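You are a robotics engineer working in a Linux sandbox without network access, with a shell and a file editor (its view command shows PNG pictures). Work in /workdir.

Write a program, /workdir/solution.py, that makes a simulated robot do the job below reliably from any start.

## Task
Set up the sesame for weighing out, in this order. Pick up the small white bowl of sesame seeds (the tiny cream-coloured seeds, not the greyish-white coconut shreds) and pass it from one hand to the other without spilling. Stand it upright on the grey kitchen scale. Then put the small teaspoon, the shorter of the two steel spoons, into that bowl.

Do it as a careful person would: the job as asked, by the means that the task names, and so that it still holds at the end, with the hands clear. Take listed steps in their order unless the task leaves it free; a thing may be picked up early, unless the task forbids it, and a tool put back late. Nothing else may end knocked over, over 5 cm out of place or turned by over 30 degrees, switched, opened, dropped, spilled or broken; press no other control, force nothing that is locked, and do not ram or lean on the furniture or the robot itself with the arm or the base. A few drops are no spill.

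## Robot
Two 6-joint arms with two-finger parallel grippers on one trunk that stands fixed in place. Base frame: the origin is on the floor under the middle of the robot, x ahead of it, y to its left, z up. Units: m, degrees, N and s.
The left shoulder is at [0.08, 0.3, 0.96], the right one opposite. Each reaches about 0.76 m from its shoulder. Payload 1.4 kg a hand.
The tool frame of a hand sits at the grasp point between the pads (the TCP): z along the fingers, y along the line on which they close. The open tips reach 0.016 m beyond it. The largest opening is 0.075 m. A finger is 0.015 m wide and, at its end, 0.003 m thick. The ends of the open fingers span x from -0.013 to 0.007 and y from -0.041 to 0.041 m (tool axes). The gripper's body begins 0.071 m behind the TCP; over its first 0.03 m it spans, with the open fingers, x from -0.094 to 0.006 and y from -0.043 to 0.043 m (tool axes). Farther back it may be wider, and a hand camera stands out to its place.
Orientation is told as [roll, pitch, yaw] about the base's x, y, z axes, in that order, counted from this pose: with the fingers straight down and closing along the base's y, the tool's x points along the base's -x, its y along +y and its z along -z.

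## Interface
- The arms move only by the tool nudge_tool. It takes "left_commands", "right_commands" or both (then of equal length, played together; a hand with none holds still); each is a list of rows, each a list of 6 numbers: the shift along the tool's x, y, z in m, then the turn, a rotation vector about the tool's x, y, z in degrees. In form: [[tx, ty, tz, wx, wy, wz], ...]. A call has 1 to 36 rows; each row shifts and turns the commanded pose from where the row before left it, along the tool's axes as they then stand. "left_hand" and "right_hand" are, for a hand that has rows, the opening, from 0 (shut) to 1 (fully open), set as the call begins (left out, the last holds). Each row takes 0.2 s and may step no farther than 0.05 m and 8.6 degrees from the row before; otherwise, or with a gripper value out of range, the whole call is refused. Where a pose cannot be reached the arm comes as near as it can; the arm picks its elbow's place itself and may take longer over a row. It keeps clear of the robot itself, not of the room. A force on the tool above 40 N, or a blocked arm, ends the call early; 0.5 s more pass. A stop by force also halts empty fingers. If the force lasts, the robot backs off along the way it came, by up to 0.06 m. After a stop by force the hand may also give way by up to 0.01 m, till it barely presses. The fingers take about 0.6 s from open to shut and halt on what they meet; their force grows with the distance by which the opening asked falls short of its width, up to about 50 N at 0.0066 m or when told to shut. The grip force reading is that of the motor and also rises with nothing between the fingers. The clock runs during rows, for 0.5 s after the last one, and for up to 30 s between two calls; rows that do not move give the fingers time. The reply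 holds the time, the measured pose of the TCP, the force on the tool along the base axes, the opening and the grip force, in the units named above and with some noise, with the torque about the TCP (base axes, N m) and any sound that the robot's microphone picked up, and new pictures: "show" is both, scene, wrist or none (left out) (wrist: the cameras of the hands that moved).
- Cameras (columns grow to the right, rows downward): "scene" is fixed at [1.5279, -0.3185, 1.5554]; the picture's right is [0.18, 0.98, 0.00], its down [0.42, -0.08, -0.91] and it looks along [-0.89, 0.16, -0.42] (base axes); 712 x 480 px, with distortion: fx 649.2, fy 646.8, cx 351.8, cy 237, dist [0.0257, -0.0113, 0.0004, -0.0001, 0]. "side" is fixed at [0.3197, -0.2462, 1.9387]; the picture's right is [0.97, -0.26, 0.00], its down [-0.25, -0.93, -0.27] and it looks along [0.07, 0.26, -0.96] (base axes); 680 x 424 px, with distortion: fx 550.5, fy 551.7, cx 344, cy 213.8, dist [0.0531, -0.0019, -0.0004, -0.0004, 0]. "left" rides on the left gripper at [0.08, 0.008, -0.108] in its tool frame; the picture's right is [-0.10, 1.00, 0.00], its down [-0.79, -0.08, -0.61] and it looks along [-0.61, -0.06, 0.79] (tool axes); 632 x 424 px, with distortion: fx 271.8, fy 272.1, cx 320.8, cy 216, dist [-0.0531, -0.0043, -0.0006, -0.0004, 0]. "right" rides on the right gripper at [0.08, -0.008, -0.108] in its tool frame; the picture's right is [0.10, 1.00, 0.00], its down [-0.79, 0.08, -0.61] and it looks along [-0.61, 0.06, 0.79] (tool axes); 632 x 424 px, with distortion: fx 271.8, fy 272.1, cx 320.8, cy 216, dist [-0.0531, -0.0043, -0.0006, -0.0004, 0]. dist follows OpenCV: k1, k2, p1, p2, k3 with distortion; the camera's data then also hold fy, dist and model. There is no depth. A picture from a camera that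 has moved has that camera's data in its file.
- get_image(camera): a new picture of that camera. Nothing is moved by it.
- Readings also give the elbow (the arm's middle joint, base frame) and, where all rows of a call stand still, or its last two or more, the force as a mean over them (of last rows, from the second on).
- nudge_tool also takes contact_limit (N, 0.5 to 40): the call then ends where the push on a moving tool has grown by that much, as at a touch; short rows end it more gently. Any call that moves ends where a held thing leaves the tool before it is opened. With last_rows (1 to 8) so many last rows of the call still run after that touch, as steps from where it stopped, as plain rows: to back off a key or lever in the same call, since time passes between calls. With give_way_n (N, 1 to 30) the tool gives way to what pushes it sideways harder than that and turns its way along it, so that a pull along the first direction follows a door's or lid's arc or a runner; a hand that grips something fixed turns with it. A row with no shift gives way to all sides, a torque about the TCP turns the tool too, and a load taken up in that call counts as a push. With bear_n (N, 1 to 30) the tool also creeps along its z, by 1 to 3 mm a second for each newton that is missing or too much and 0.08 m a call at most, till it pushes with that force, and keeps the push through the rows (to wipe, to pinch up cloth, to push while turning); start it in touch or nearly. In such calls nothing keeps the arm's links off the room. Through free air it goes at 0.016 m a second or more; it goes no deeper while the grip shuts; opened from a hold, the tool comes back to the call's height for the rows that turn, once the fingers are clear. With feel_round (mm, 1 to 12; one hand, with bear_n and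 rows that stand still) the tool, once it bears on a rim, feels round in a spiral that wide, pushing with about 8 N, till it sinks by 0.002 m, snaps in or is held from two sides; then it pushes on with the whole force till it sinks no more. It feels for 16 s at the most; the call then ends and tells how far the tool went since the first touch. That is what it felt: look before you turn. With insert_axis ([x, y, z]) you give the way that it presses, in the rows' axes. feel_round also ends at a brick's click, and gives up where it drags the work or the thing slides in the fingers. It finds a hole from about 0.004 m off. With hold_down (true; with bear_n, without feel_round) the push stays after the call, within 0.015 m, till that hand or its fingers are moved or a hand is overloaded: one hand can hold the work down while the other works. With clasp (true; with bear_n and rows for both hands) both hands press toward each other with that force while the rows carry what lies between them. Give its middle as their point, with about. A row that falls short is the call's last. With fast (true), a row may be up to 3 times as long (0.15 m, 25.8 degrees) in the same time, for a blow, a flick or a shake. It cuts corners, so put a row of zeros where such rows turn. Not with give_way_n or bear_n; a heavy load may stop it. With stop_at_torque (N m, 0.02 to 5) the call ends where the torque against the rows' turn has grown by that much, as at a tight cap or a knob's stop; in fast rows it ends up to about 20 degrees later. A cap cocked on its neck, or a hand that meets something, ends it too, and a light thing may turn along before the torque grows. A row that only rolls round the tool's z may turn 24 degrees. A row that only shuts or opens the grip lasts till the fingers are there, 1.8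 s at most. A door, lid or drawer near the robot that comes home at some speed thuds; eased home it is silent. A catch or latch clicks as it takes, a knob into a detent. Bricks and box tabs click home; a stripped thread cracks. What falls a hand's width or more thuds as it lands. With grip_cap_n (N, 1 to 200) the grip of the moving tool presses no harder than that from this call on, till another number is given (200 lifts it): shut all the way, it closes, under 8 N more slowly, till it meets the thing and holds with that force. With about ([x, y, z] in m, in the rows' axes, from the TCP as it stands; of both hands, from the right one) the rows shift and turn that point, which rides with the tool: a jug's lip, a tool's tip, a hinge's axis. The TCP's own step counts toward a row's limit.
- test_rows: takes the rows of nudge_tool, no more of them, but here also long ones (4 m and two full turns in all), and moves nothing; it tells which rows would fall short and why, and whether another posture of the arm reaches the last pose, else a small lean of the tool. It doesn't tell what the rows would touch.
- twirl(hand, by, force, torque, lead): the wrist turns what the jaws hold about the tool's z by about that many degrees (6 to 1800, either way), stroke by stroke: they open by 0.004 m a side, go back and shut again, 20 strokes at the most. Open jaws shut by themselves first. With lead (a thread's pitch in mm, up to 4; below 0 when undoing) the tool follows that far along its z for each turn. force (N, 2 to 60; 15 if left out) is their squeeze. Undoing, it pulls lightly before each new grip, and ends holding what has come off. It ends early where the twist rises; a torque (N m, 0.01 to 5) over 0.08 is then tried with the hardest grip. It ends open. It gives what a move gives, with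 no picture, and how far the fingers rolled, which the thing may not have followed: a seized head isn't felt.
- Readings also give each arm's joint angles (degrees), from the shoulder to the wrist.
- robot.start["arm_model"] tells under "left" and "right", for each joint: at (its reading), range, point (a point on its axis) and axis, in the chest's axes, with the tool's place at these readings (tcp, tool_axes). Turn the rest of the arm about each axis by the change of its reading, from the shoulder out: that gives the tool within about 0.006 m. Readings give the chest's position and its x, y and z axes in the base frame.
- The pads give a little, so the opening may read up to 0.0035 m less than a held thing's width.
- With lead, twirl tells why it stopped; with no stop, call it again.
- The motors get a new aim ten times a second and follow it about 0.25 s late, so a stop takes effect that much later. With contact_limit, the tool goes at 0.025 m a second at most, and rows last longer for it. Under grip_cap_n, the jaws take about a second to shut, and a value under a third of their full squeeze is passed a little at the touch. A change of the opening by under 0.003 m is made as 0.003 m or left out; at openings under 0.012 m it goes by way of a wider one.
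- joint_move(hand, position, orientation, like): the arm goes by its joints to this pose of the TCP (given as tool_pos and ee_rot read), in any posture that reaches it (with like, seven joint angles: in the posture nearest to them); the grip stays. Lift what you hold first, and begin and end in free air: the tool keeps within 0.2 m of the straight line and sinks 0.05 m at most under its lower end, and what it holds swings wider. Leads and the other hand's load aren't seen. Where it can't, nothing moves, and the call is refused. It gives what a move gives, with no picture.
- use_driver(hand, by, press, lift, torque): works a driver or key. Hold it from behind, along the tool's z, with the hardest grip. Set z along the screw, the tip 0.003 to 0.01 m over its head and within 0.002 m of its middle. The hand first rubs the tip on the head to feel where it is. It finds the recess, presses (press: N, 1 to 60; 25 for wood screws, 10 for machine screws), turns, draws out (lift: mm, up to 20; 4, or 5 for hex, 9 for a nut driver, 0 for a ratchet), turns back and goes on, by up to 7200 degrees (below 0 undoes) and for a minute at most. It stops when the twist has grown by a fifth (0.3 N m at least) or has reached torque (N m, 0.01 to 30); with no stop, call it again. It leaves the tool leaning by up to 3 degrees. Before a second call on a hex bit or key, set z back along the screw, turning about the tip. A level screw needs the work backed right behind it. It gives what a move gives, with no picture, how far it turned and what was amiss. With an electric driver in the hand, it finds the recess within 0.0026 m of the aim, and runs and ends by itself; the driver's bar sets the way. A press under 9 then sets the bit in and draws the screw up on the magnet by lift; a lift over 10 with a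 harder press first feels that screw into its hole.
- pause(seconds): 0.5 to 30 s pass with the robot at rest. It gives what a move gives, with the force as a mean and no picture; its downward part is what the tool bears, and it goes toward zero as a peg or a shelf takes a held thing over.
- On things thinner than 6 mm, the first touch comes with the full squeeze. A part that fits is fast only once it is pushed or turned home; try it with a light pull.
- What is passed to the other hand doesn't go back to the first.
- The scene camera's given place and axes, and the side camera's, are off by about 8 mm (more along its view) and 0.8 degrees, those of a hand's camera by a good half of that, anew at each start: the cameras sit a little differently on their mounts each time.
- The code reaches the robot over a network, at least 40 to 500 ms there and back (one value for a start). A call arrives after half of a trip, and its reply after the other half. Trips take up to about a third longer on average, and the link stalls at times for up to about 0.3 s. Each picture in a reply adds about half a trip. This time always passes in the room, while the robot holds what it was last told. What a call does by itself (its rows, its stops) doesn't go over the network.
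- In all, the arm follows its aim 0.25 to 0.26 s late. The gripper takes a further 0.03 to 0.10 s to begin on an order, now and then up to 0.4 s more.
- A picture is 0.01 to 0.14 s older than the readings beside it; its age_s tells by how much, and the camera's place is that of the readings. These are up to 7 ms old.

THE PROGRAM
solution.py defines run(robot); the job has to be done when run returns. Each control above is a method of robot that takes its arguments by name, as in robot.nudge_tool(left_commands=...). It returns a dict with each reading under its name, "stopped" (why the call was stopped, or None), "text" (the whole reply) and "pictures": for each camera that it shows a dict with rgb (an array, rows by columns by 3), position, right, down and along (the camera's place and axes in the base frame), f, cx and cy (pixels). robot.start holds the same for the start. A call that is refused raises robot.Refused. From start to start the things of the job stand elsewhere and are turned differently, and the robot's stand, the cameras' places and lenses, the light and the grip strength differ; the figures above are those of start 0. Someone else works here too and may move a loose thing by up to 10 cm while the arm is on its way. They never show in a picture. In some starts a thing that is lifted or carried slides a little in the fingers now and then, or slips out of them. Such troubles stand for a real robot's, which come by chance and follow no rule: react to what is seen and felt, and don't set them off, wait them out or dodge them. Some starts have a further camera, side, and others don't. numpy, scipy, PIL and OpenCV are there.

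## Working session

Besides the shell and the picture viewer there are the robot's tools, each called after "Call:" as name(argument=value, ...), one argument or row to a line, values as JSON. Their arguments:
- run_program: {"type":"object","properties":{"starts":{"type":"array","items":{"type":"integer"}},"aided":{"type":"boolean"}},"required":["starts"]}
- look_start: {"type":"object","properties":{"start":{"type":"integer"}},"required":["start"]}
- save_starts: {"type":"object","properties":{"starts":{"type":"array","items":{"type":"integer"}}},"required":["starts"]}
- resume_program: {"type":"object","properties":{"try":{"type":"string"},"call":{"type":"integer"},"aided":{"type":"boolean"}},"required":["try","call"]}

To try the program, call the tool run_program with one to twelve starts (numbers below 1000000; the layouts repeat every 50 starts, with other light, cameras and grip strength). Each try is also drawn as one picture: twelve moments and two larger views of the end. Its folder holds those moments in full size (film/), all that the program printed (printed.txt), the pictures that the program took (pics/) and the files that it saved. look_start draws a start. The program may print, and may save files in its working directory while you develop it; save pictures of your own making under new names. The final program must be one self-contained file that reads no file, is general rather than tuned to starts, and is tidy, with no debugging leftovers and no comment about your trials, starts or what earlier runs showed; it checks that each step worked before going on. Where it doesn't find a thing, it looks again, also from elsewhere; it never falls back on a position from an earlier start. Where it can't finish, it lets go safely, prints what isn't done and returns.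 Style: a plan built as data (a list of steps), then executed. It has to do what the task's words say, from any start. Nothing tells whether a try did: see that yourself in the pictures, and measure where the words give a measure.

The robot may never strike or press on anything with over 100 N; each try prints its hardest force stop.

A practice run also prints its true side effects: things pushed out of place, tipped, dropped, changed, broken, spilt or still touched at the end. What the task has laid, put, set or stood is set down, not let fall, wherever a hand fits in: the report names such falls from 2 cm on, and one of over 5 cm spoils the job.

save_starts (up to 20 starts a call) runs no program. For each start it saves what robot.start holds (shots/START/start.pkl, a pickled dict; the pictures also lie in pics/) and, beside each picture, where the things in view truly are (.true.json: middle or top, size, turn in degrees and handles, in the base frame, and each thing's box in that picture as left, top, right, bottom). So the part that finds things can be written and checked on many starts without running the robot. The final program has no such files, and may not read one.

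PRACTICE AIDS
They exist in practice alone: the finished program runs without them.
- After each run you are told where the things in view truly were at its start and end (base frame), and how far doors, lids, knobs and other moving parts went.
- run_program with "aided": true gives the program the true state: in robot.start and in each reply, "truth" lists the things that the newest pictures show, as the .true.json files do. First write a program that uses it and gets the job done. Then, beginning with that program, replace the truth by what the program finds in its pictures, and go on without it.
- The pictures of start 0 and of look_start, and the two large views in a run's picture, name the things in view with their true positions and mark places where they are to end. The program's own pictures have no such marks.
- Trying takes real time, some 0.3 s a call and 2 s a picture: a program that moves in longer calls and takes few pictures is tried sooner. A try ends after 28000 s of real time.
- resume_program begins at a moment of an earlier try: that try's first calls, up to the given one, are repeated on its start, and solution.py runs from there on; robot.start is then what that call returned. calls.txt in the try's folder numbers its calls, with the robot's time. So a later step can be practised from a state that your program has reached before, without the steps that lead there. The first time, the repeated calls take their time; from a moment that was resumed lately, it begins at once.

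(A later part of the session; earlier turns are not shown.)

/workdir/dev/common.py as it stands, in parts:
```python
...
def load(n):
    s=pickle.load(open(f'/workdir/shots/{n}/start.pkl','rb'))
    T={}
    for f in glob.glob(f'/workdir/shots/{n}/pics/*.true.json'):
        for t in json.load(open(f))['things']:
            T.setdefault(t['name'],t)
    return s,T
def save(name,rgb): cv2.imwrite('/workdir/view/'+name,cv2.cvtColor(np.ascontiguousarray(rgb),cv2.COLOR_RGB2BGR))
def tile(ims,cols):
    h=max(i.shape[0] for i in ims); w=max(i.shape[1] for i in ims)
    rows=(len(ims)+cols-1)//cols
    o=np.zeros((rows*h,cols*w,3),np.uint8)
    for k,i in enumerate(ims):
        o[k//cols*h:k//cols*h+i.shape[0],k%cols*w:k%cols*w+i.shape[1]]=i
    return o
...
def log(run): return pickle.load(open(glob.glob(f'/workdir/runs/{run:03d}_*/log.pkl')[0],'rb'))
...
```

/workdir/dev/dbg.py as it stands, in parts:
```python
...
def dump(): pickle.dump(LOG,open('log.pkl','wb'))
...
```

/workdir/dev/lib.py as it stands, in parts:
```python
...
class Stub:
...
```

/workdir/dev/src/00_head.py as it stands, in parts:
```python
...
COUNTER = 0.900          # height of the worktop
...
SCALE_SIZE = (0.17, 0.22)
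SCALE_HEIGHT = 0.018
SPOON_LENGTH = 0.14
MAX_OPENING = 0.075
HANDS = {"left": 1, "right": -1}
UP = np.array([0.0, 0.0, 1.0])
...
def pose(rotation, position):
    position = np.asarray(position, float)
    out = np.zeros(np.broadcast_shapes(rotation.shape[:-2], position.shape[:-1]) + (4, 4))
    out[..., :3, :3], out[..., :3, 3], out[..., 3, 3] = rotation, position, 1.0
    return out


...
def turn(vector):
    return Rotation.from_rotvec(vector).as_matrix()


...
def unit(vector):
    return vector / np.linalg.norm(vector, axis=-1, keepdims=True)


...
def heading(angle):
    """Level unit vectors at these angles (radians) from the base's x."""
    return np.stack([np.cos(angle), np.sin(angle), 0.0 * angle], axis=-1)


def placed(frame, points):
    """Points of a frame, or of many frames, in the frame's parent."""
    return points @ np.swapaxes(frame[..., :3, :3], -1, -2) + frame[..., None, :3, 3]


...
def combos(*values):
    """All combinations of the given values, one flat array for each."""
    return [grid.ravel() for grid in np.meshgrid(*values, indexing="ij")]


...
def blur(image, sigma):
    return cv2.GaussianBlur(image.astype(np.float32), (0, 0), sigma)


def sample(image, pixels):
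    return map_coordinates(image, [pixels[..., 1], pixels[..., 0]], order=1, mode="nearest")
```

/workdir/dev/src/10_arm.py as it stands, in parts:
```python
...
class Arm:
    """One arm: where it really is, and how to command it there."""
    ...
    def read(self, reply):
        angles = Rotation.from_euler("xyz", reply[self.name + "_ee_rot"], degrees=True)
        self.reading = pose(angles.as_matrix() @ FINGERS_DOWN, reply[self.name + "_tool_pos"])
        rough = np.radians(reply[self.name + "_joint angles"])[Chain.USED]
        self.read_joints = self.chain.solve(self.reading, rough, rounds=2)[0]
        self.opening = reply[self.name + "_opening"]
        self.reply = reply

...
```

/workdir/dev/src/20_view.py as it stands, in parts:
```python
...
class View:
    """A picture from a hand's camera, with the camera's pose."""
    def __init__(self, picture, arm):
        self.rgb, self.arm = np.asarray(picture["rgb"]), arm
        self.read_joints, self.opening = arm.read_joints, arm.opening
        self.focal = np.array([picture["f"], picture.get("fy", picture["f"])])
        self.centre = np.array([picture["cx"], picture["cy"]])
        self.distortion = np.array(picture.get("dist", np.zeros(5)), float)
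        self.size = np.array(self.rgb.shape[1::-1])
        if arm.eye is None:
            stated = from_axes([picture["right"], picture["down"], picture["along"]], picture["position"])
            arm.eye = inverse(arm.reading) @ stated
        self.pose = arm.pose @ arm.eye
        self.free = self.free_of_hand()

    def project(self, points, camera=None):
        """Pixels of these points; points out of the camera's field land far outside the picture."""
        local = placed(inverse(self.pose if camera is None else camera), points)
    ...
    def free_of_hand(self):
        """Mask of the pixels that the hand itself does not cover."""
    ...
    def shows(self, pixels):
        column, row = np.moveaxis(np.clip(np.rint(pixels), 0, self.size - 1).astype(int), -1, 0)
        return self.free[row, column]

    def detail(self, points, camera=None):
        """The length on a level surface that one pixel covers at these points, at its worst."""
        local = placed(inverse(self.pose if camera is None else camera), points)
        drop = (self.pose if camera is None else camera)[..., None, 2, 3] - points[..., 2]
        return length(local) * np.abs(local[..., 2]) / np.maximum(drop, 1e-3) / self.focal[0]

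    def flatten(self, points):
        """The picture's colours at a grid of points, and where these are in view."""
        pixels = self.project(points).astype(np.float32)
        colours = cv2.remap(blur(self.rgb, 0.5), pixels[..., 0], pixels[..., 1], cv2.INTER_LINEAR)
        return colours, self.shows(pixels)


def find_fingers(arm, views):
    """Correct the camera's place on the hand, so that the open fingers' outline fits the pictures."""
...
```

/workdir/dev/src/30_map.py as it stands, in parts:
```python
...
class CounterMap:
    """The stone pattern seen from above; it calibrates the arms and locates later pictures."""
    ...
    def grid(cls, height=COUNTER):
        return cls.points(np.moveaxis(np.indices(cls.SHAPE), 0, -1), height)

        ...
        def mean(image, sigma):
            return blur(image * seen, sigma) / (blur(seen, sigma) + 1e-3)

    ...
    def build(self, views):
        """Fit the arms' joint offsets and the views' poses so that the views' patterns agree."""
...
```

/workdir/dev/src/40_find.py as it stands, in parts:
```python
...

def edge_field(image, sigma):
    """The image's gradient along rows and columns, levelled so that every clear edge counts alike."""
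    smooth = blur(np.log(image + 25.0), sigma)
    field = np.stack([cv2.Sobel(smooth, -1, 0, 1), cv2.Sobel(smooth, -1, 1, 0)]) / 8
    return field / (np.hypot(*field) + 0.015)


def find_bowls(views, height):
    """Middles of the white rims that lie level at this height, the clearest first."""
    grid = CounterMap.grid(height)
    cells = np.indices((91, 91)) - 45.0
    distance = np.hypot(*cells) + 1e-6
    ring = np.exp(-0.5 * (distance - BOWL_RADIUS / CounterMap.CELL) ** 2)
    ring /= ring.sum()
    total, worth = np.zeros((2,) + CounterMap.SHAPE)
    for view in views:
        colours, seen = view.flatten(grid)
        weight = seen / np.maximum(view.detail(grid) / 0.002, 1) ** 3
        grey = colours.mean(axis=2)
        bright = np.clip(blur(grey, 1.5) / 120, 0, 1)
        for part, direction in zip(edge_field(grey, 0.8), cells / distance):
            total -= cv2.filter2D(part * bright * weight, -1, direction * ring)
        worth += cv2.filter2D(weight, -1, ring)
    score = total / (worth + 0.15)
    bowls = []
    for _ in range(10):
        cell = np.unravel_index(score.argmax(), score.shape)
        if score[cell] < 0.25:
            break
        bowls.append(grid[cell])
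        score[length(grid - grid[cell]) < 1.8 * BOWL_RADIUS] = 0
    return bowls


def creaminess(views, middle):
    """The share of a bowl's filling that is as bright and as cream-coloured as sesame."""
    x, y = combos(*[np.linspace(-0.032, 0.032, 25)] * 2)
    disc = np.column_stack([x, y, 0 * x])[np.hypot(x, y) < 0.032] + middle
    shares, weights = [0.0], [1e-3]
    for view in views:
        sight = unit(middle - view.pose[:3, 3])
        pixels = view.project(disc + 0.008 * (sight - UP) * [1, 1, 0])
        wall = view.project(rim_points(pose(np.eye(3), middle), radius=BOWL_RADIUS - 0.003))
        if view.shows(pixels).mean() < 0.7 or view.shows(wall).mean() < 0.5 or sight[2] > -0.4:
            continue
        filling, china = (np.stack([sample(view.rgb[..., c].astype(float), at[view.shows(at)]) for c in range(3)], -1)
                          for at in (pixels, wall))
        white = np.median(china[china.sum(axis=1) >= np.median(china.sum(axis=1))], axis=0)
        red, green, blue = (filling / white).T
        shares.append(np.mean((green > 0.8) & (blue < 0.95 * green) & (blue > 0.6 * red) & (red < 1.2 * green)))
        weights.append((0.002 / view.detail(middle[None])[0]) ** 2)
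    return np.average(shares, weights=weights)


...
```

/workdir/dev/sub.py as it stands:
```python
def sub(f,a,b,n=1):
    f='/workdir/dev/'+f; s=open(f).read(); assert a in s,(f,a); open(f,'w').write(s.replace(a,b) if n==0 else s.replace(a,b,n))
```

```bash
cd /workdir/dev && cat > scene.py <<'E'
from common import *; import lib,sys,time
np.set_printoptions(precision=3,suppress=True,linewidth=190)
def scene(S,path):
    L=pickle.load(open(path+'/log.pkl','rb')); rb=lib.Stub(L[0]['r']); arms={h:S.Arm(rb,h) for h in S.HANDS}; views=[]; T={}
    n=int(path.split('start')[-1])
    if n%50<40: T=load(n%50)[1]
    for e in L:
        if e['tag'] in('nudge','pause'):
            for a in arms.values(): a.read(e['r'])
        if e['tag']=='image' and e['args']['camera'] in arms and len(views)<10:
            h=e['args']['camera']; views.append(S.View(e['r']['pictures'][h],arms[h]))
        if len(views)==10: break
    M=S.CounterMap(); c=path+'/map.pkl'
    if os.path.exists(c):
        d=pickle.load(open(c,'rb'))
        for h,a in arms.items(): a.offsets,a.eye=d[h]
        for v,p in zip(views,d['poses']): v.pose=p; v.free=v.free_of_hand()
        M.pattern,M.known=d['map']
    else:
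        for a in arms.values(): S.find_fingers(a,[v for v in views if v.arm is a])
        t=time.time(); k=M.build(views); print(path,'linked',len(k),round(time.time()-t),[np.round(np.degrees(a.offsets),1) for a in arms.values()])
        pickle.dump({**{h:(a.offsets,a.eye) for h,a in arms.items()},'poses':[v.pose for v in views],'map':(M.pattern,M.known)},open(c,'wb'))
    return arms,M,views,T
RUNS=sorted(glob.glob('/workdir/runs/007_*'),key=lambda p:int(p.split('start')[-1]))+['/workdir/runs/006_start7']
if __name__=='__main__':
    S=lib.build(); ims=[]
    for p in RUNS:
        arms,M,views,T=scene(S,p)
        B=S.find_bowls(views,.9485); cr=[S.creaminess(views,b) for b in B]; b=B[int(np.argmax(cr))]
        print(p[-8:],len(B),np.sort(cr)[::-1][:3],'err',(b-T['sesame bowl']['centre'])[:2]*1e3)
        g=M.grid(.907); tot=0; w=0
        for v in views:
            c,s=v.flatten(g); k=s/(v.detail(g)+.001)**4; tot=tot+c*k[...,None]; w=w+k
        ims.append(np.clip(tot/(w[...,None]+1e-9)*1.3,0,255).astype(np.uint8)[:360,80:-20][::-1,::-1])
    save('a.png',cv2.resize(tile(ims,3),None,fx=.8,fy=.8,interpolation=cv2.INTER_AREA))
E
time timeout 500 python3 scene.py
```

```text
/workdir/runs/007_start0 linked 10 13 [array([ 1.1,  0.8, -1.3,  1.1, -0.2, -4.8]), array([ 1. ,  0.1, -0.1,  2. ,  4.4, -2. ])]
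7_start0 8 [0.986 0.26  0.198] err [-3.  -8.5]
/workdir/runs/007_start1 linked 10 12 [array([ 1.1,  1. , -1.8,  1.8,  3.8, -2.2]), array([ 0.9,  0.5, -0.8,  0.6,  0.5, -2.5])]
7_start1 8 [0.973 0.186 0.149] err [0.  3.5]
/workdir/runs/007_start2 linked 10 13 [array([-0.1, -0. ,  0.4,  1.8, -1.6, -1.6]), array([ 0.2, -0.3,  0.9,  2.6,  1.2, -0.3])]
7_start2 7 [0.741 0.48  0.095] err [-11.   -5.5]
/workdir/runs/007_start3 linked 10 14 [array([ 0.2,  0.4, -0.9, -0.4, -5. , -2.5]), array([-1.7, -0. ,  0.5,  3.1,  2.1,  3.7])]
7_start3 6 [0.994 0.232 0.057] err [ -5. -24.]
/workdir/runs/007_start4 linked 10 13 [array([-1.3,  0.5, -0.9,  0.8,  0.6,  2.5]), array([ 1.5, -0.2, -0.1, -3.5,  0.5, -0.9])]
7_start4 7 [0.985 0.189 0.162] err [ 7.  13.5]
/workdir/runs/007_start8 linked 10 12 [array([ 0.5,  0.8, -1.2,  0.3,  0.2, -1.5]), array([ 0.2,  0.2, -0.3, -0.1,  0.6, -2.2])]
7_start8 8 [0.721 0.447 0.246] err [ 3. -4.]
/workdir/runs/007_start9 linked 10 12 [array([-1.3,  0.3, -0.3,  1.5, -0.8,  0.8]), array([ 0.7, -0. , -0.3, -1.4, -1.2, -2.1])]
7_start9 7 [0.989 0.252 0.079] err [3.5 9. ]
/workdir/runs/007_start10 linked 10 13 [array([ 0.5,  0.5, -0.9, -0.4,  1.4,  4.3]), array([ 1.1,  0.1, -0.3, -0.9,  3.6,  2.6])]
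_start10 9 [0.986 0.201 0.055] err [ 5.5 -3.5]
/workdir/runs/006_start7 linked 10 12 [array([ 0.9,  0. , -0.1, -0.5, -0. ,  1. ]), array([-1.6, -0.3,  0.7,  1.3, -0.9,  3.7])]
6_start7 7 [0.986 0.339 0.056] err [ -2. -11.]
real	2m14.018s
user	2m48.275s
sys	0m2.475s
```

View /workdir/view/a.png

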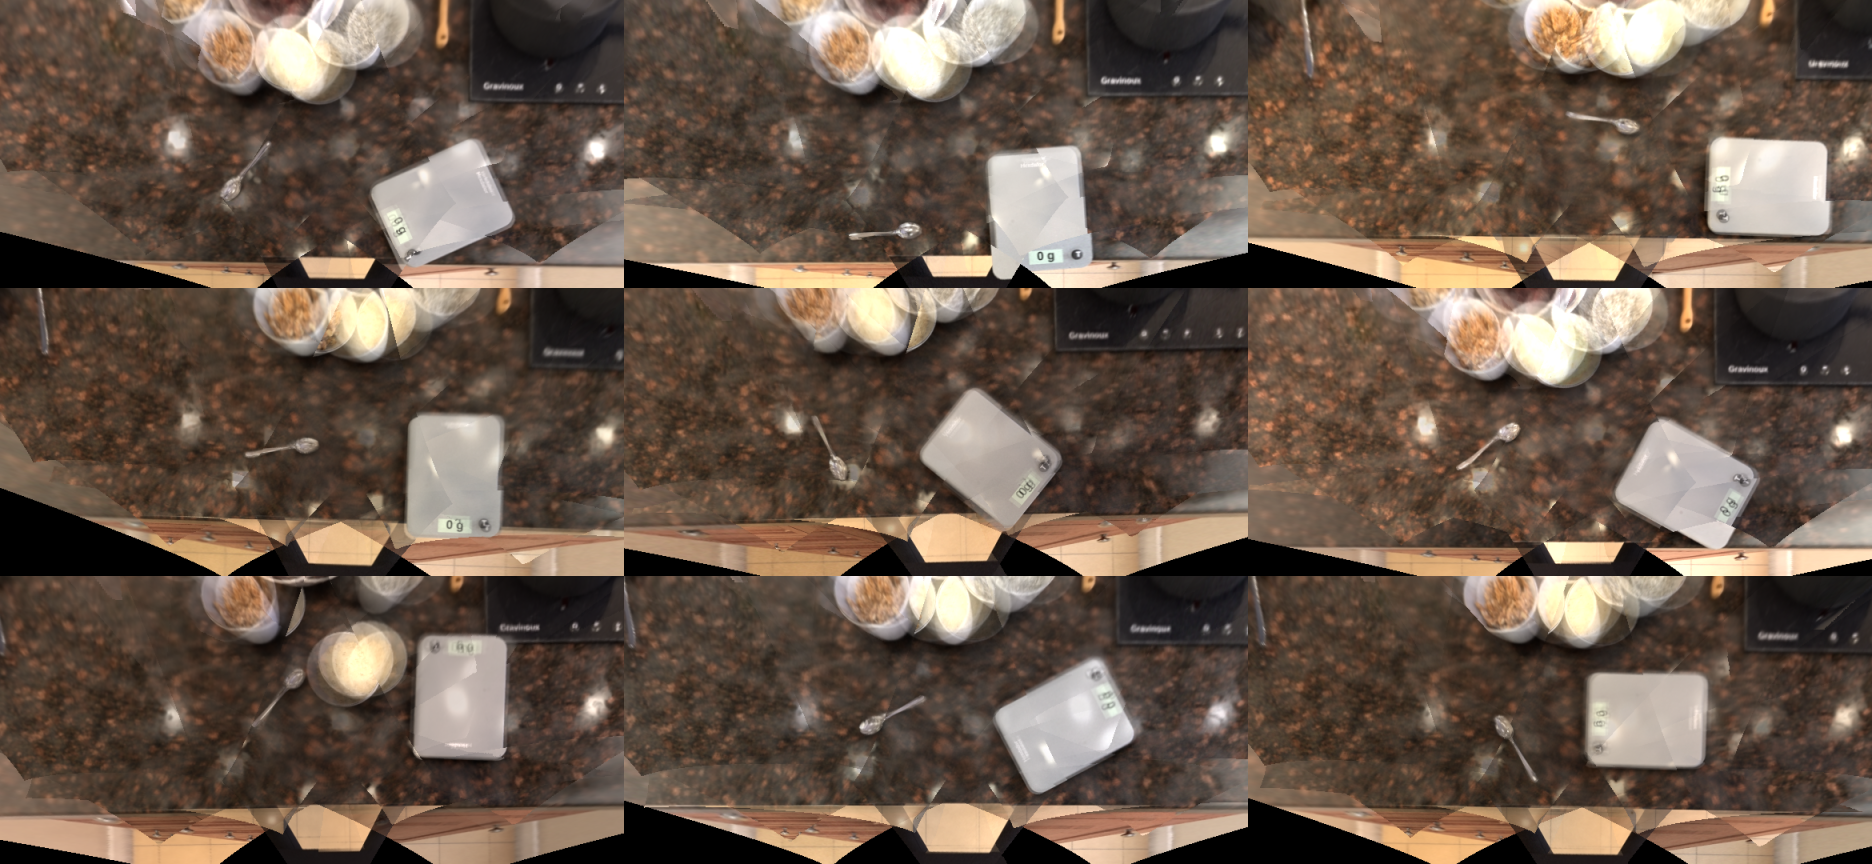

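```bash
cd /workdir/dev && cat > src/45_find2.py <<'E'
# ---------------------------------------------------------------- finding the scale and the teaspoon

def level(position, yaw):
    return pose(turn(np.asarray(yaw)[..., None] * UP), position)


def peaks(score, count, apart):
    """Cells of the highest local maxima."""
    cells = np.argwhere(score >= cv2.dilate(score, np.ones((apart, apart), np.uint8)))
    return cells[np.argsort(-score[tuple(cells.T)])[:count]]


def find_scale(views):
    """The pose of the middle of the scale's top, a bright rounded rectangle; None if it isn't seen."""
    grid = CounterMap.grid(COUNTER + SCALE_HEIGHT)[::2, ::2]
    fields, worth = np.zeros((2,) + grid.shape[:2], np.float32), np.zeros(grid.shape[:2], np.float32)
    for view in views:
        colours, seen = view.flatten(grid)
        weight = cv2.erode(seen.astype(np.float32), np.ones((5, 5))) / np.maximum(view.detail(grid) / 0.002, 1) ** 3
        fields += edge_field(colours[..., 2], 1.0, 0.05) * weight
        worth += weight
    fields /= worth + 0.02
    x, y = (np.indices((101, 101)) - 50.0) * 2 * CounterMap.CELL
    best, found = 0.45, None
    for yaw in np.radians(np.arange(0, 180, 3)):
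        across = np.abs(x * np.cos(yaw) + y * np.sin(yaw)) - SCALE_SIZE[0] / 2 + SCALE_CORNER
        along = np.abs(y * np.cos(yaw) - x * np.sin(yaw)) - SCALE_SIZE[1] / 2 + SCALE_CORNER
        outside = np.hypot(np.maximum(across, 0), np.maximum(along, 0)) - SCALE_CORNER
        outline = np.exp(-0.5 * (outside / 0.002) ** 2)
        normals = unit(np.stack(np.gradient(outside), axis=-1) + 1e-12) * (outline / outline.sum())[..., None]
        score = -sum(cv2.filter2D(field, -1, normal, borderType=cv2.BORDER_CONSTANT)
                     for field, normal in zip(fields, np.moveaxis(normals, -1, 0)))
        if score.max() > best:
            best, found = score.max(), level(grid[np.unravel_index(score.argmax(), score.shape)], yaw)
    find_scale.best = best
    return found


def spoon_scores(views, spoons):
    """How well the teaspoon's outline, at each of these poses, parts bright steel from dark stone."""
    along, half, height = SPOON_SHAPE.T
    middle = np.column_stack([along, 0 * along, height])
    sides = np.column_stack([0 * half, half + 0.004, 0 * half])
    ends = np.array([0, 0, -1])
    beyond = middle[ends] + np.outer([-0.011, -0.022, 0.017], [1, 0, 0])
    model = np.stack([np.vstack([middle, middle[ends]]), np.vstack([middle + sides, beyond]),
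                      np.vstack([middle - sides, beyond])])
    points = placed(spoons, model.reshape(-1, 3)).reshape((len(spoons),) + model.shape)
    total, worth = np.zeros((2, len(spoons), model.shape[1]))
    for view in views:
        pixels = view.project(points.reshape(-1, 3)).reshape(points.shape[:-1] + (2,))
        weight = view.shows(pixels).all(axis=1) * (0.002 / view.detail(spoons[:, :3, 3])[:, None]) ** 3
        inside, left, right = np.moveaxis(sample(view.shine, pixels), 1, 0)
        total += weight * np.tanh((inside - np.maximum(left, right)) / 0.5)
        worth += weight
    return (total / (worth + 0.03)).mean(axis=1)


def refit_spoon(views, spoon, reach):
    """The spoon's pose refined round a guess, and its score."""
    for size in (reach, 0.003):
        steps = np.linspace(-1, 1, 11)
        along, across, yaw = combos(size * steps, size * steps, 20 * size * steps)
        changes = np.column_stack([along, across, 0 * yaw, yaw])
        scores = spoon_scores(views, spoon @ level(changes[:, :3], yaw))
        change = np.average(changes, axis=0, weights=np.exp((scores - scores.max()) / 0.02))
        spoon = spoon @ level(change[:3], change[3])
    return spoon, scores.max()


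def find_spoon(views):
    """The teaspoon's pose on the counter, its x toward the head; None if it isn't seen."""
    grid = CounterMap.grid(COUNTER + SPOON_SHAPE[-2, 2])
    total, worth = np.zeros((2,) + CounterMap.SHAPE, np.float32)
    for view in views:
        pixels = view.project(grid)
        weight = view.shows(pixels) * (0.002 / view.detail(grid)) ** 3
        total += sample(view.shine, pixels) * weight
        worth += weight
    seen = np.minimum(worth / 0.05, 1)
    shine = total / (worth + 1e-9)
    blobs = seen * (blur(shine * seen, 5) / (blur(seen, 5) + 1e-3) - blur(shine * seen, 12) / (blur(seen, 12) + 1e-3))
    heads = grid[tuple(peaks(blobs, 80, 9).T)] * [1, 1, 0] + COUNTER * UP
    index, yaw = combos(np.arange(len(heads)), np.radians(np.arange(0, 360, 3)))
    spoons = level(heads[index] - SPOON_SHAPE[-2, 0] * heading(yaw), yaw)
    scores = spoon_scores(views, spoons).reshape(len(heads), -1)
    guesses = spoons.reshape(scores.shape + (4, 4))[np.arange(len(heads)), scores.argmax(axis=1)]
    fits = [refit_spoon(views, guess, 0.008) for guess in guesses[np.argsort(-scores.max(axis=1))[:8]]]
    find_spoon.fits = fits
    spoon, score = max(fits, key=lambda fit: fit[1])
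    return spoon if score > 0.45 else None


E
python3 - <<'E'
from sub import sub
sub('src/00_head.py','SPOON_LENGTH = 0.14\n','''SCALE_CORNER = 0.015
# Along the teaspoon from its handle to its head: place, half width and height of its top.
SPOON_SHAPE = np.array([[-65, 4.5, 2], [-56, 4.8, 2], [-46, 4.8, 2.5], [-36, 4.4, 4], [-26, 4, 6], [-16, 3.4, 8],
                        [-6, 2.8, 10], [4, 2.3, 11.5], [14, 2.2, 13], [34, 11, 9], [47, 14.5, 9], [60, 11, 9]]) / 1000
''')
sub('src/40_find.py','def edge_field(image, sigma):','def edge_field(image, sigma, faint):')
sub('src/40_find.py','(np.hypot(*field) + 0.015)','(np.hypot(*field) + faint)')
sub('src/40_find.py','edge_field(grey, 0.8)','edge_field(grey, 0.8, 0.015)')
sub('src/20_view.py','''        self.free = self.free_of_hand()

''','''        self.free = self.free_of_hand()
        self.shine = np.log(blur(self.rgb[..., 2], 0.8) + 15)  # steel is brighter and bluer than the stone

''')
E
cat > t9.py <<'E'
from scene import *
S=lib.build()
def yawof(T): return np.degrees(np.arctan2(T[1,0],T[0,0]))
for p in RUNS:
    arms,M,views,T=scene(S,p); t=time.time(); sc=S.find_scale(views); t1=time.time(); sp=S.find_spoon(views); t2=time.time()
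    a,b=T['kitchen scale'],T['teaspoon']
    print(p[-8:],'scale %.2f'%S.find_scale.best,None if sc is None else ((sc[:2,3]-a['centre'][:2])*1e3,round((yawof(sc)-a['yaw']+90)%180-90)),
      'spoon',None if sp is None else ((sp[:2,3]-b['centre'][:2])*1e3,round((yawof(sp)-b['yaw']+180)%360-180)),[(round(float(f[1]),2),round(float(np.linalg.norm(f[0][:2,3]-b['centre'][:2])),2)) for f in S.find_spoon.fits[:5]],round(t1-t,1),round(t2-t1,1))
    print('   single',[ (round(float(S.find_scale.best),2) if x is None else (round(float(S.find_scale.best),2),int(1e3*np.linalg.norm(x[:2,3]-sc[:2,3])))) for x in (S.find_scale([v]) for v in views)])
E
timeout 500 python3 t9.py
```

```text
7_start0 scale 0.79 (array([-5., -5.]), -1) spoon (array([-0.229, -5.121]), -3) [(0.7, 0.01), (0.37, 0.48), (0.4, 0.49), (0.44, 0.56), (0.33, 0.26)] 0.6 1.8
   single [0.45, 0.45, (0.73, 0), 0.45, 0.45, 0.45, (0.47, 0), 0.45, 0.45, 0.45]
7_start1 scale 0.62 (array([2., 3.]), -1) spoon (array([-0.107,  2.835]), 0) [(0.95, 0.0), (0.69, 0.0), (0.4, 0.5), (0.4, 0.54), (0.29, 0.12)] 0.6 2.0
   single [0.45, 0.45, (0.57, 0), 0.45, 0.45, 0.45, 0.45, 0.45, 0.45, 0.45]
7_start2 scale 0.82 (array([-12.,   0.]), -2) spoon (array([-9.858, -4.693]), 0) [(0.92, 0.01), (0.62, 0.01), (0.56, 0.57), (0.52, 0.58), (0.47, 0.59)] 0.6 1.9
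   single [0.45, 0.45, (0.69, 4), 0.45, 0.45, (0.46, 0), (0.82, 0), 0.45, 0.45, 0.45]
7_start3 scale 0.78 (array([ -8., -14.]), -3) spoon (array([  1.754, -18.175]), -1) [(0.9, 0.02), (0.62, 0.01), (0.56, 0.5), (0.44, 0.52), (0.42, 0.54)] 0.7 2.0
   single [0.45, 0.45, (0.74, 0), (0.46, 3), 0.45, (0.47, 0), (0.56, 0), 0.45, 0.45, 0.45]
7_start4 scale 0.81 (array([10.,  8.]), 1) spoon (array([ 5.445, 10.562]), 0) [(0.86, 0.01), (0.39, 0.01), (0.37, 0.49), (0.41, 0.57), (0.41, 0.51)] 0.6 1.9
   single [0.45, 0.45, (0.82, 3), (0.58, 4), 0.45, (0.51, 3), (0.48, 0), (0.54, 0), (0.59, 3), 0.45]
7_start8 scale 0.79 (array([ 1., -2.]), -1) spoon (array([ 5.565, -3.734]), 1) [(0.92, 0.01), (0.37, 0.48), (0.53, 0.0), (0.45, 0.56), (0.34, 0.27)] 0.6 1.9
   single [0.45, 0.45, (0.77, 0), 0.45, 0.45, 0.45, 0.45, 0.45, 0.45, 0.45]
7_start9 scale 0.81 (array([ 6., 10.]), 0) spoon (array([1.343, 7.586]), 2) [(0.85, 0.01), (0.48, 0.01), (0.36, 0.59), (0.43, 0.56), (0.4, 0.57)] 0.6 1.9
   single [0.45, 0.45, (0.63, 0), 0.45, 0.45, (0.66, 3), (0.66, 0), 0.45, 0.45, 0.45]
_start10 scale 0.82 (array([ 5., -1.]), -1) spoon (array([ 5.856, -1.216]), 0) [(0.92, 0.01), (0.53, 0.01), (0.42, 0.54), (0.39, 0.55), (0.34, 0.49)] 0.6 1.9
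   single [0.45, 0.45, (0.77, 0), (0.53, 0), 0.45, (0.63, 0), (0.68, 3), (0.45, 0), 0.45, (0.62, 0)]
6_start7 scale 0.81 (array([-2., -5.]), 1) spoon (array([ 3.099, -6.47 ]), -1) [(0.87, 0.01), (0.61, 0.01), (0.49, 0.55), (0.43, 0.57), (0.32, 0.51)] 0.6 1.9
   single [(0.49, 4), (0.49, 3), (0.78, 3), (0.54, 0), 0.45, (0.79, 3), (0.73, 3), (0.77, 3), 0.45, (0.61, 0)]
```

```bash
cd /workdir/dev && python3 - <<'E'
from sub import sub
sub('src/45_find2.py','''    return (total / (worth + 0.03)).mean(axis=1)
''','''    handle, head, tips = np.split(total / (worth + 0.03), [len(middle) - 3, len(middle)], axis=1)
    return 0.45 * handle.mean(axis=1) + 0.3 * head.mean(axis=1) + 0.25 * tips.mean(axis=1)
''')
E
cat > t10.py <<'E'
from scene import *
S=lib.build(); ims=[]
for p in [RUNS[2],RUNS[5],RUNS[0]]:
    arms,M,views,T=scene(S,p)
    B=S.find_bowls(views,.9485); cr=np.array([S.creaminess(views,b) for b in B]); o=np.argsort(-cr)[:2]
    for k in o:
        b=B[k]; print(p[-7:],b,cr[k],[round(float(S.creaminess([v],b)),2) for v in views])
        for v in views:
            x,y=S.combos(*[np.linspace(-.075,.075,130)]*2); g=(np.c_[-x,-y,0*x]+b).reshape(130,130,3); c,s=v.flatten(g); ims.append((c*s[...,None]).astype(np.uint8))
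save('a.png',tile(ims,10))
E
timeout 300 python3 t10.py
```

```text
_start2 [ 0.676 -0.092  0.949] 0.740293929879414 [0.0, 0.81, 0.65, 0.89, 0.59, 0.92, 0.0, 0.0, 0.0, 0.0]
_start2 [ 0.733 -0.192  0.949] 0.49379861944793974 [0.0, 0.0, 0.0, 0.0, 0.58, 0.23, 0.0, 0.0, 0.0, 0.0]
_start8 [0.64  0.06  0.949] 0.7211112837409581 [0.74, 0.98, 0.97, 0.43, 0.0, 0.0, 0.96, 0.97, 0.99, 0.99]
_start8 [ 0.817 -0.045  0.949] 0.4452688894914894 [0.0, 0.0, 0.0, 0.59, 0.27, 0.0, 0.0, 0.0, 0.0, 0.33]
_start0 [0.634 0.055 0.949] 0.9864438009375904 [0.89, 0.99, 1.0, 1.0, 0.0, 0.86, 0.95, 0.94, 0.99, 1.0]
_start0 [ 0.691 -0.046  0.949] 0.255854870811938 [0.0, 0.42, 0.0, 0.32, 0.31, 0.13, 0.25, 0.0, 0.24, 0.14]
```

View /workdir/view/a.png

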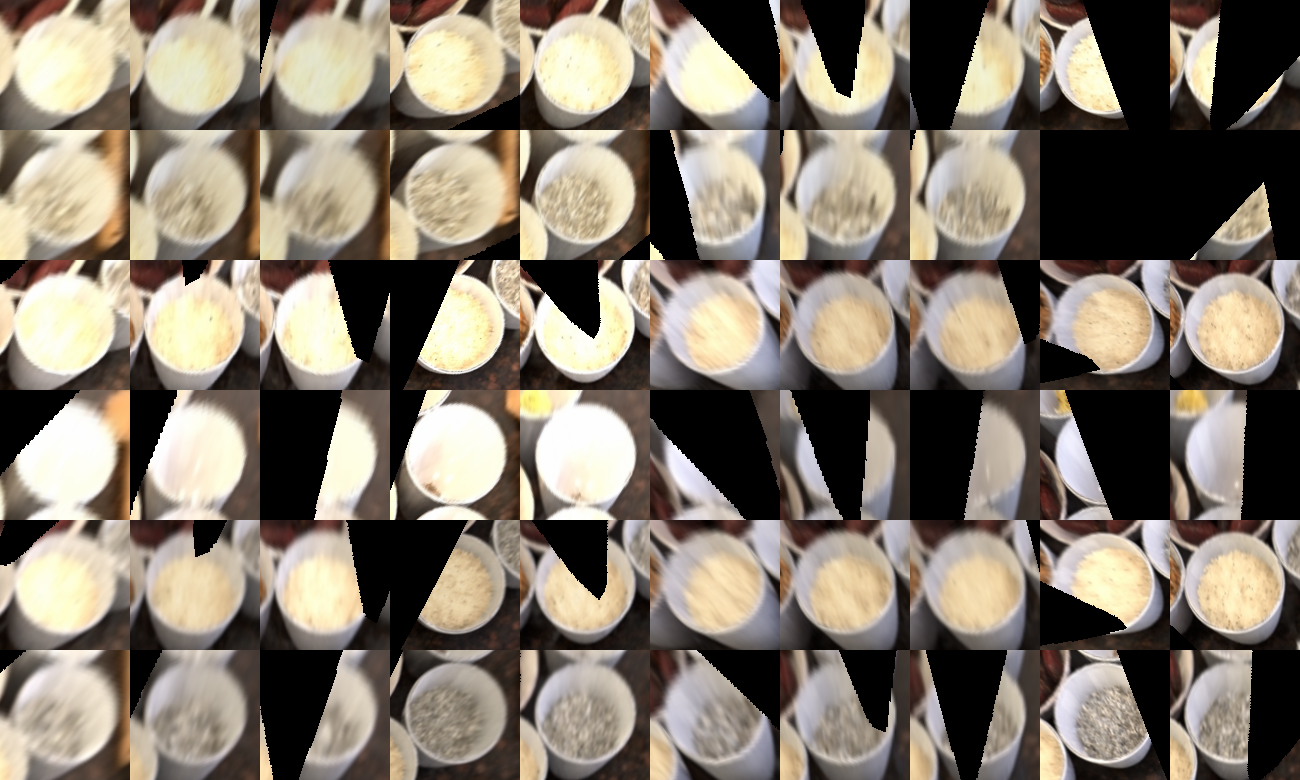

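```bash
cd /workdir/dev && python3 - <<'E'
from sub import sub
sub('src/40_find.py','''        shares.append(np.mean((green > 0.8) & (blue < 0.95 * green) & (blue > 0.6 * red) & (red < 1.2 * green)))
        weights.append((0.002 / view.detail(middle[None])[0]) ** 2)
''','''        cream = (green > 0.93) & (blue < 0.97 * green) & (blue > 0.6 * red) & (red < 1.25 * green)
        unclipped = np.where(filling[:, 1] < 250, 1.0, np.where(filling[:, 2] < 245, 0.3, 0.02))
        shares.append(np.average(cream, weights=unclipped))
        weights.append(unclipped.mean() * (0.002 / view.detail(middle[None])[0]) ** 2)
''')
sub('src/45_find2.py','score > 0.45 else','score > 0.55 else')
E
cat > t10.py <<'E'
from scene import *
S=lib.build(); ims=[]
for p in RUNS:
    arms,M,views,T=scene(S,p)
    B=S.find_bowls(views,.9485); cr=np.array([S.creaminess(views,b) for b in B]); o=np.argsort(-cr)[:2]
    for k in o:
        b=B[k]; print(p[-7:],b,round(cr[k],2),[round(float(S.creaminess([v],b)),2) for v in views])
    S.find_spoon(views); print('      spoon',[(round(float(f[1]),2),round(float(np.linalg.norm(f[0][:2,3]-T['teaspoon']['centre'][:2])),2)) for f in S.find_spoon.fits[:5]])
E
timeout 300 python3 t10.py
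```

```text
_start0 [0.634 0.055 0.949] 0.97 [0.88, 0.98, 0.95, 0.98, 0.0, 0.87, 0.92, 0.95, 0.98, 0.97]
_start0 [ 0.811 -0.052  0.949] 0.1 [0.0, 0.0, 0.0, 0.0, 0.43, 0.0, 0.0, 0.0, 0.0, 0.01]
      spoon [(0.71, 0.01), (0.48, 0.48), (0.46, 0.49), (0.44, 0.26), (0.35, 0.45)]
_start1 [0.637 0.068 0.949] 0.95 [0.96, 0.85, 0.94, 0.96, 0.0, 0.91, 0.92, 0.94, 0.93, 0.94]
_start1 [ 0.817 -0.036  0.949] 0.15 [0.0, 0.0, 0.0, 0.13, 0.2, 0.0, 0.0, 0.0, 0.0, 0.0]
      spoon [(0.95, 0.0), (0.74, 0.0), (0.5, 0.5), (0.47, 0.54), (0.46, 0.55)]
_start2 [ 0.676 -0.092  0.949] 0.84 [0.0, 0.91, 0.89, 0.86, 0.75, 0.89, 0.0, 0.0, 0.0, 0.0]
_start2 [ 0.733 -0.192  0.949] 0.15 [0.0, 0.0, 0.0, 0.0, 0.18, 0.07, 0.0, 0.0, 0.0, 0.0]
      spoon [(0.92, 0.01), (0.67, 0.01), (0.48, 0.41), (0.53, 0.57), (0.5, 0.58)]
_start3 [ 0.682 -0.06   0.949] 0.91 [0.0, 0.83, 0.0, 0.82, 0.87, 0.97, 0.95, 0.0, 0.98, 0.88]
_start3 [ 0.738 -0.162  0.949] 0.02 [0.0, 0.0, 0.0, 0.01, 0.01, 0.0, 0.04, 0.0, 0.0, 0.0]
      spoon [(0.91, 0.02), (0.68, 0.01), (0.6, 0.49), (0.41, 0.54), (0.4, 0.55)]
_start4 [0.694 0.127 0.949] 0.91 [0.86, 0.95, 0.87, 0.0, 0.0, 0.0, 0.0, 0.0, 0.9, 0.94]
_start4 [0.874 0.025 0.949] 0.13 [0.0, 0.0, 0.0, 0.01, 0.43, 0.0, 0.0, 0.0, 0.0, 0.0]
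      spoon [(0.84, 0.01), (0.48, 0.49), (0.45, 0.01), (0.46, 0.51), (0.36, 0.45)]
_start8 [0.64  0.06  0.949] 0.83 [0.85, 0.86, 0.87, 0.59, 0.0, 0.0, 0.92, 0.94, 0.94, 0.92]
_start8 [ 0.817 -0.045  0.949] 0.44 [0.0, 0.0, 0.0, 0.88, 0.91, 0.0, 0.0, 0.0, 0.0, 0.0]
      spoon [(0.91, 0.01), (0.47, 0.48), (0.46, 0.27), (0.62, 0.01), (0.37, 0.44)]
_start9 [ 0.594 -0.042  0.949] 0.93 [0.85, 0.82, 0.82, 0.92, 0.91, 0.94, 0.84, 0.85, 0.99, 0.95]
_start9 [0.693 0.138 0.949] 0.01 [0.0, 0.04, 0.0, 0.0, 0.0, 0.0, 0.0, 0.0, 0.0, 0.0]
      spoon [(0.84, 0.01), (0.52, 0.01), (0.42, 0.43), (0.43, 0.56), (0.37, 0.59)]
start10 [0.693 0.01  0.949] 0.93 [0.87, 0.87, 0.0, 0.9, 0.92, 0.92, 0.96, 0.97, 0.96, 0.94]
start10 [ 0.751 -0.09   0.949] 0.01 [0.0, 0.0, 0.0, 0.01, 0.01, 0.0, 0.0, 0.0, 0.0, 0.0]
      spoon [(0.92, 0.01), (0.6, 0.01), (0.45, 0.49), (0.43, 0.49), (0.42, 0.53)]
_start7 [0.685 0.003 0.949] 0.94 [0.89, 0.91, 0.0, 0.92, 0.88, 0.9, 0.94, 0.93, 0.98, 0.96]
_start7 [ 0.742 -0.099  0.949] 0.02 [0.0, 0.0, 0.0, 0.03, 0.01, 0.0, 0.0, 0.0, 0.0, 0.0]
      spoon [(0.84, 0.01), (0.67, 0.01), (0.43, 0.51), (0.43, 0.53), (0.5, 0.55)]
```

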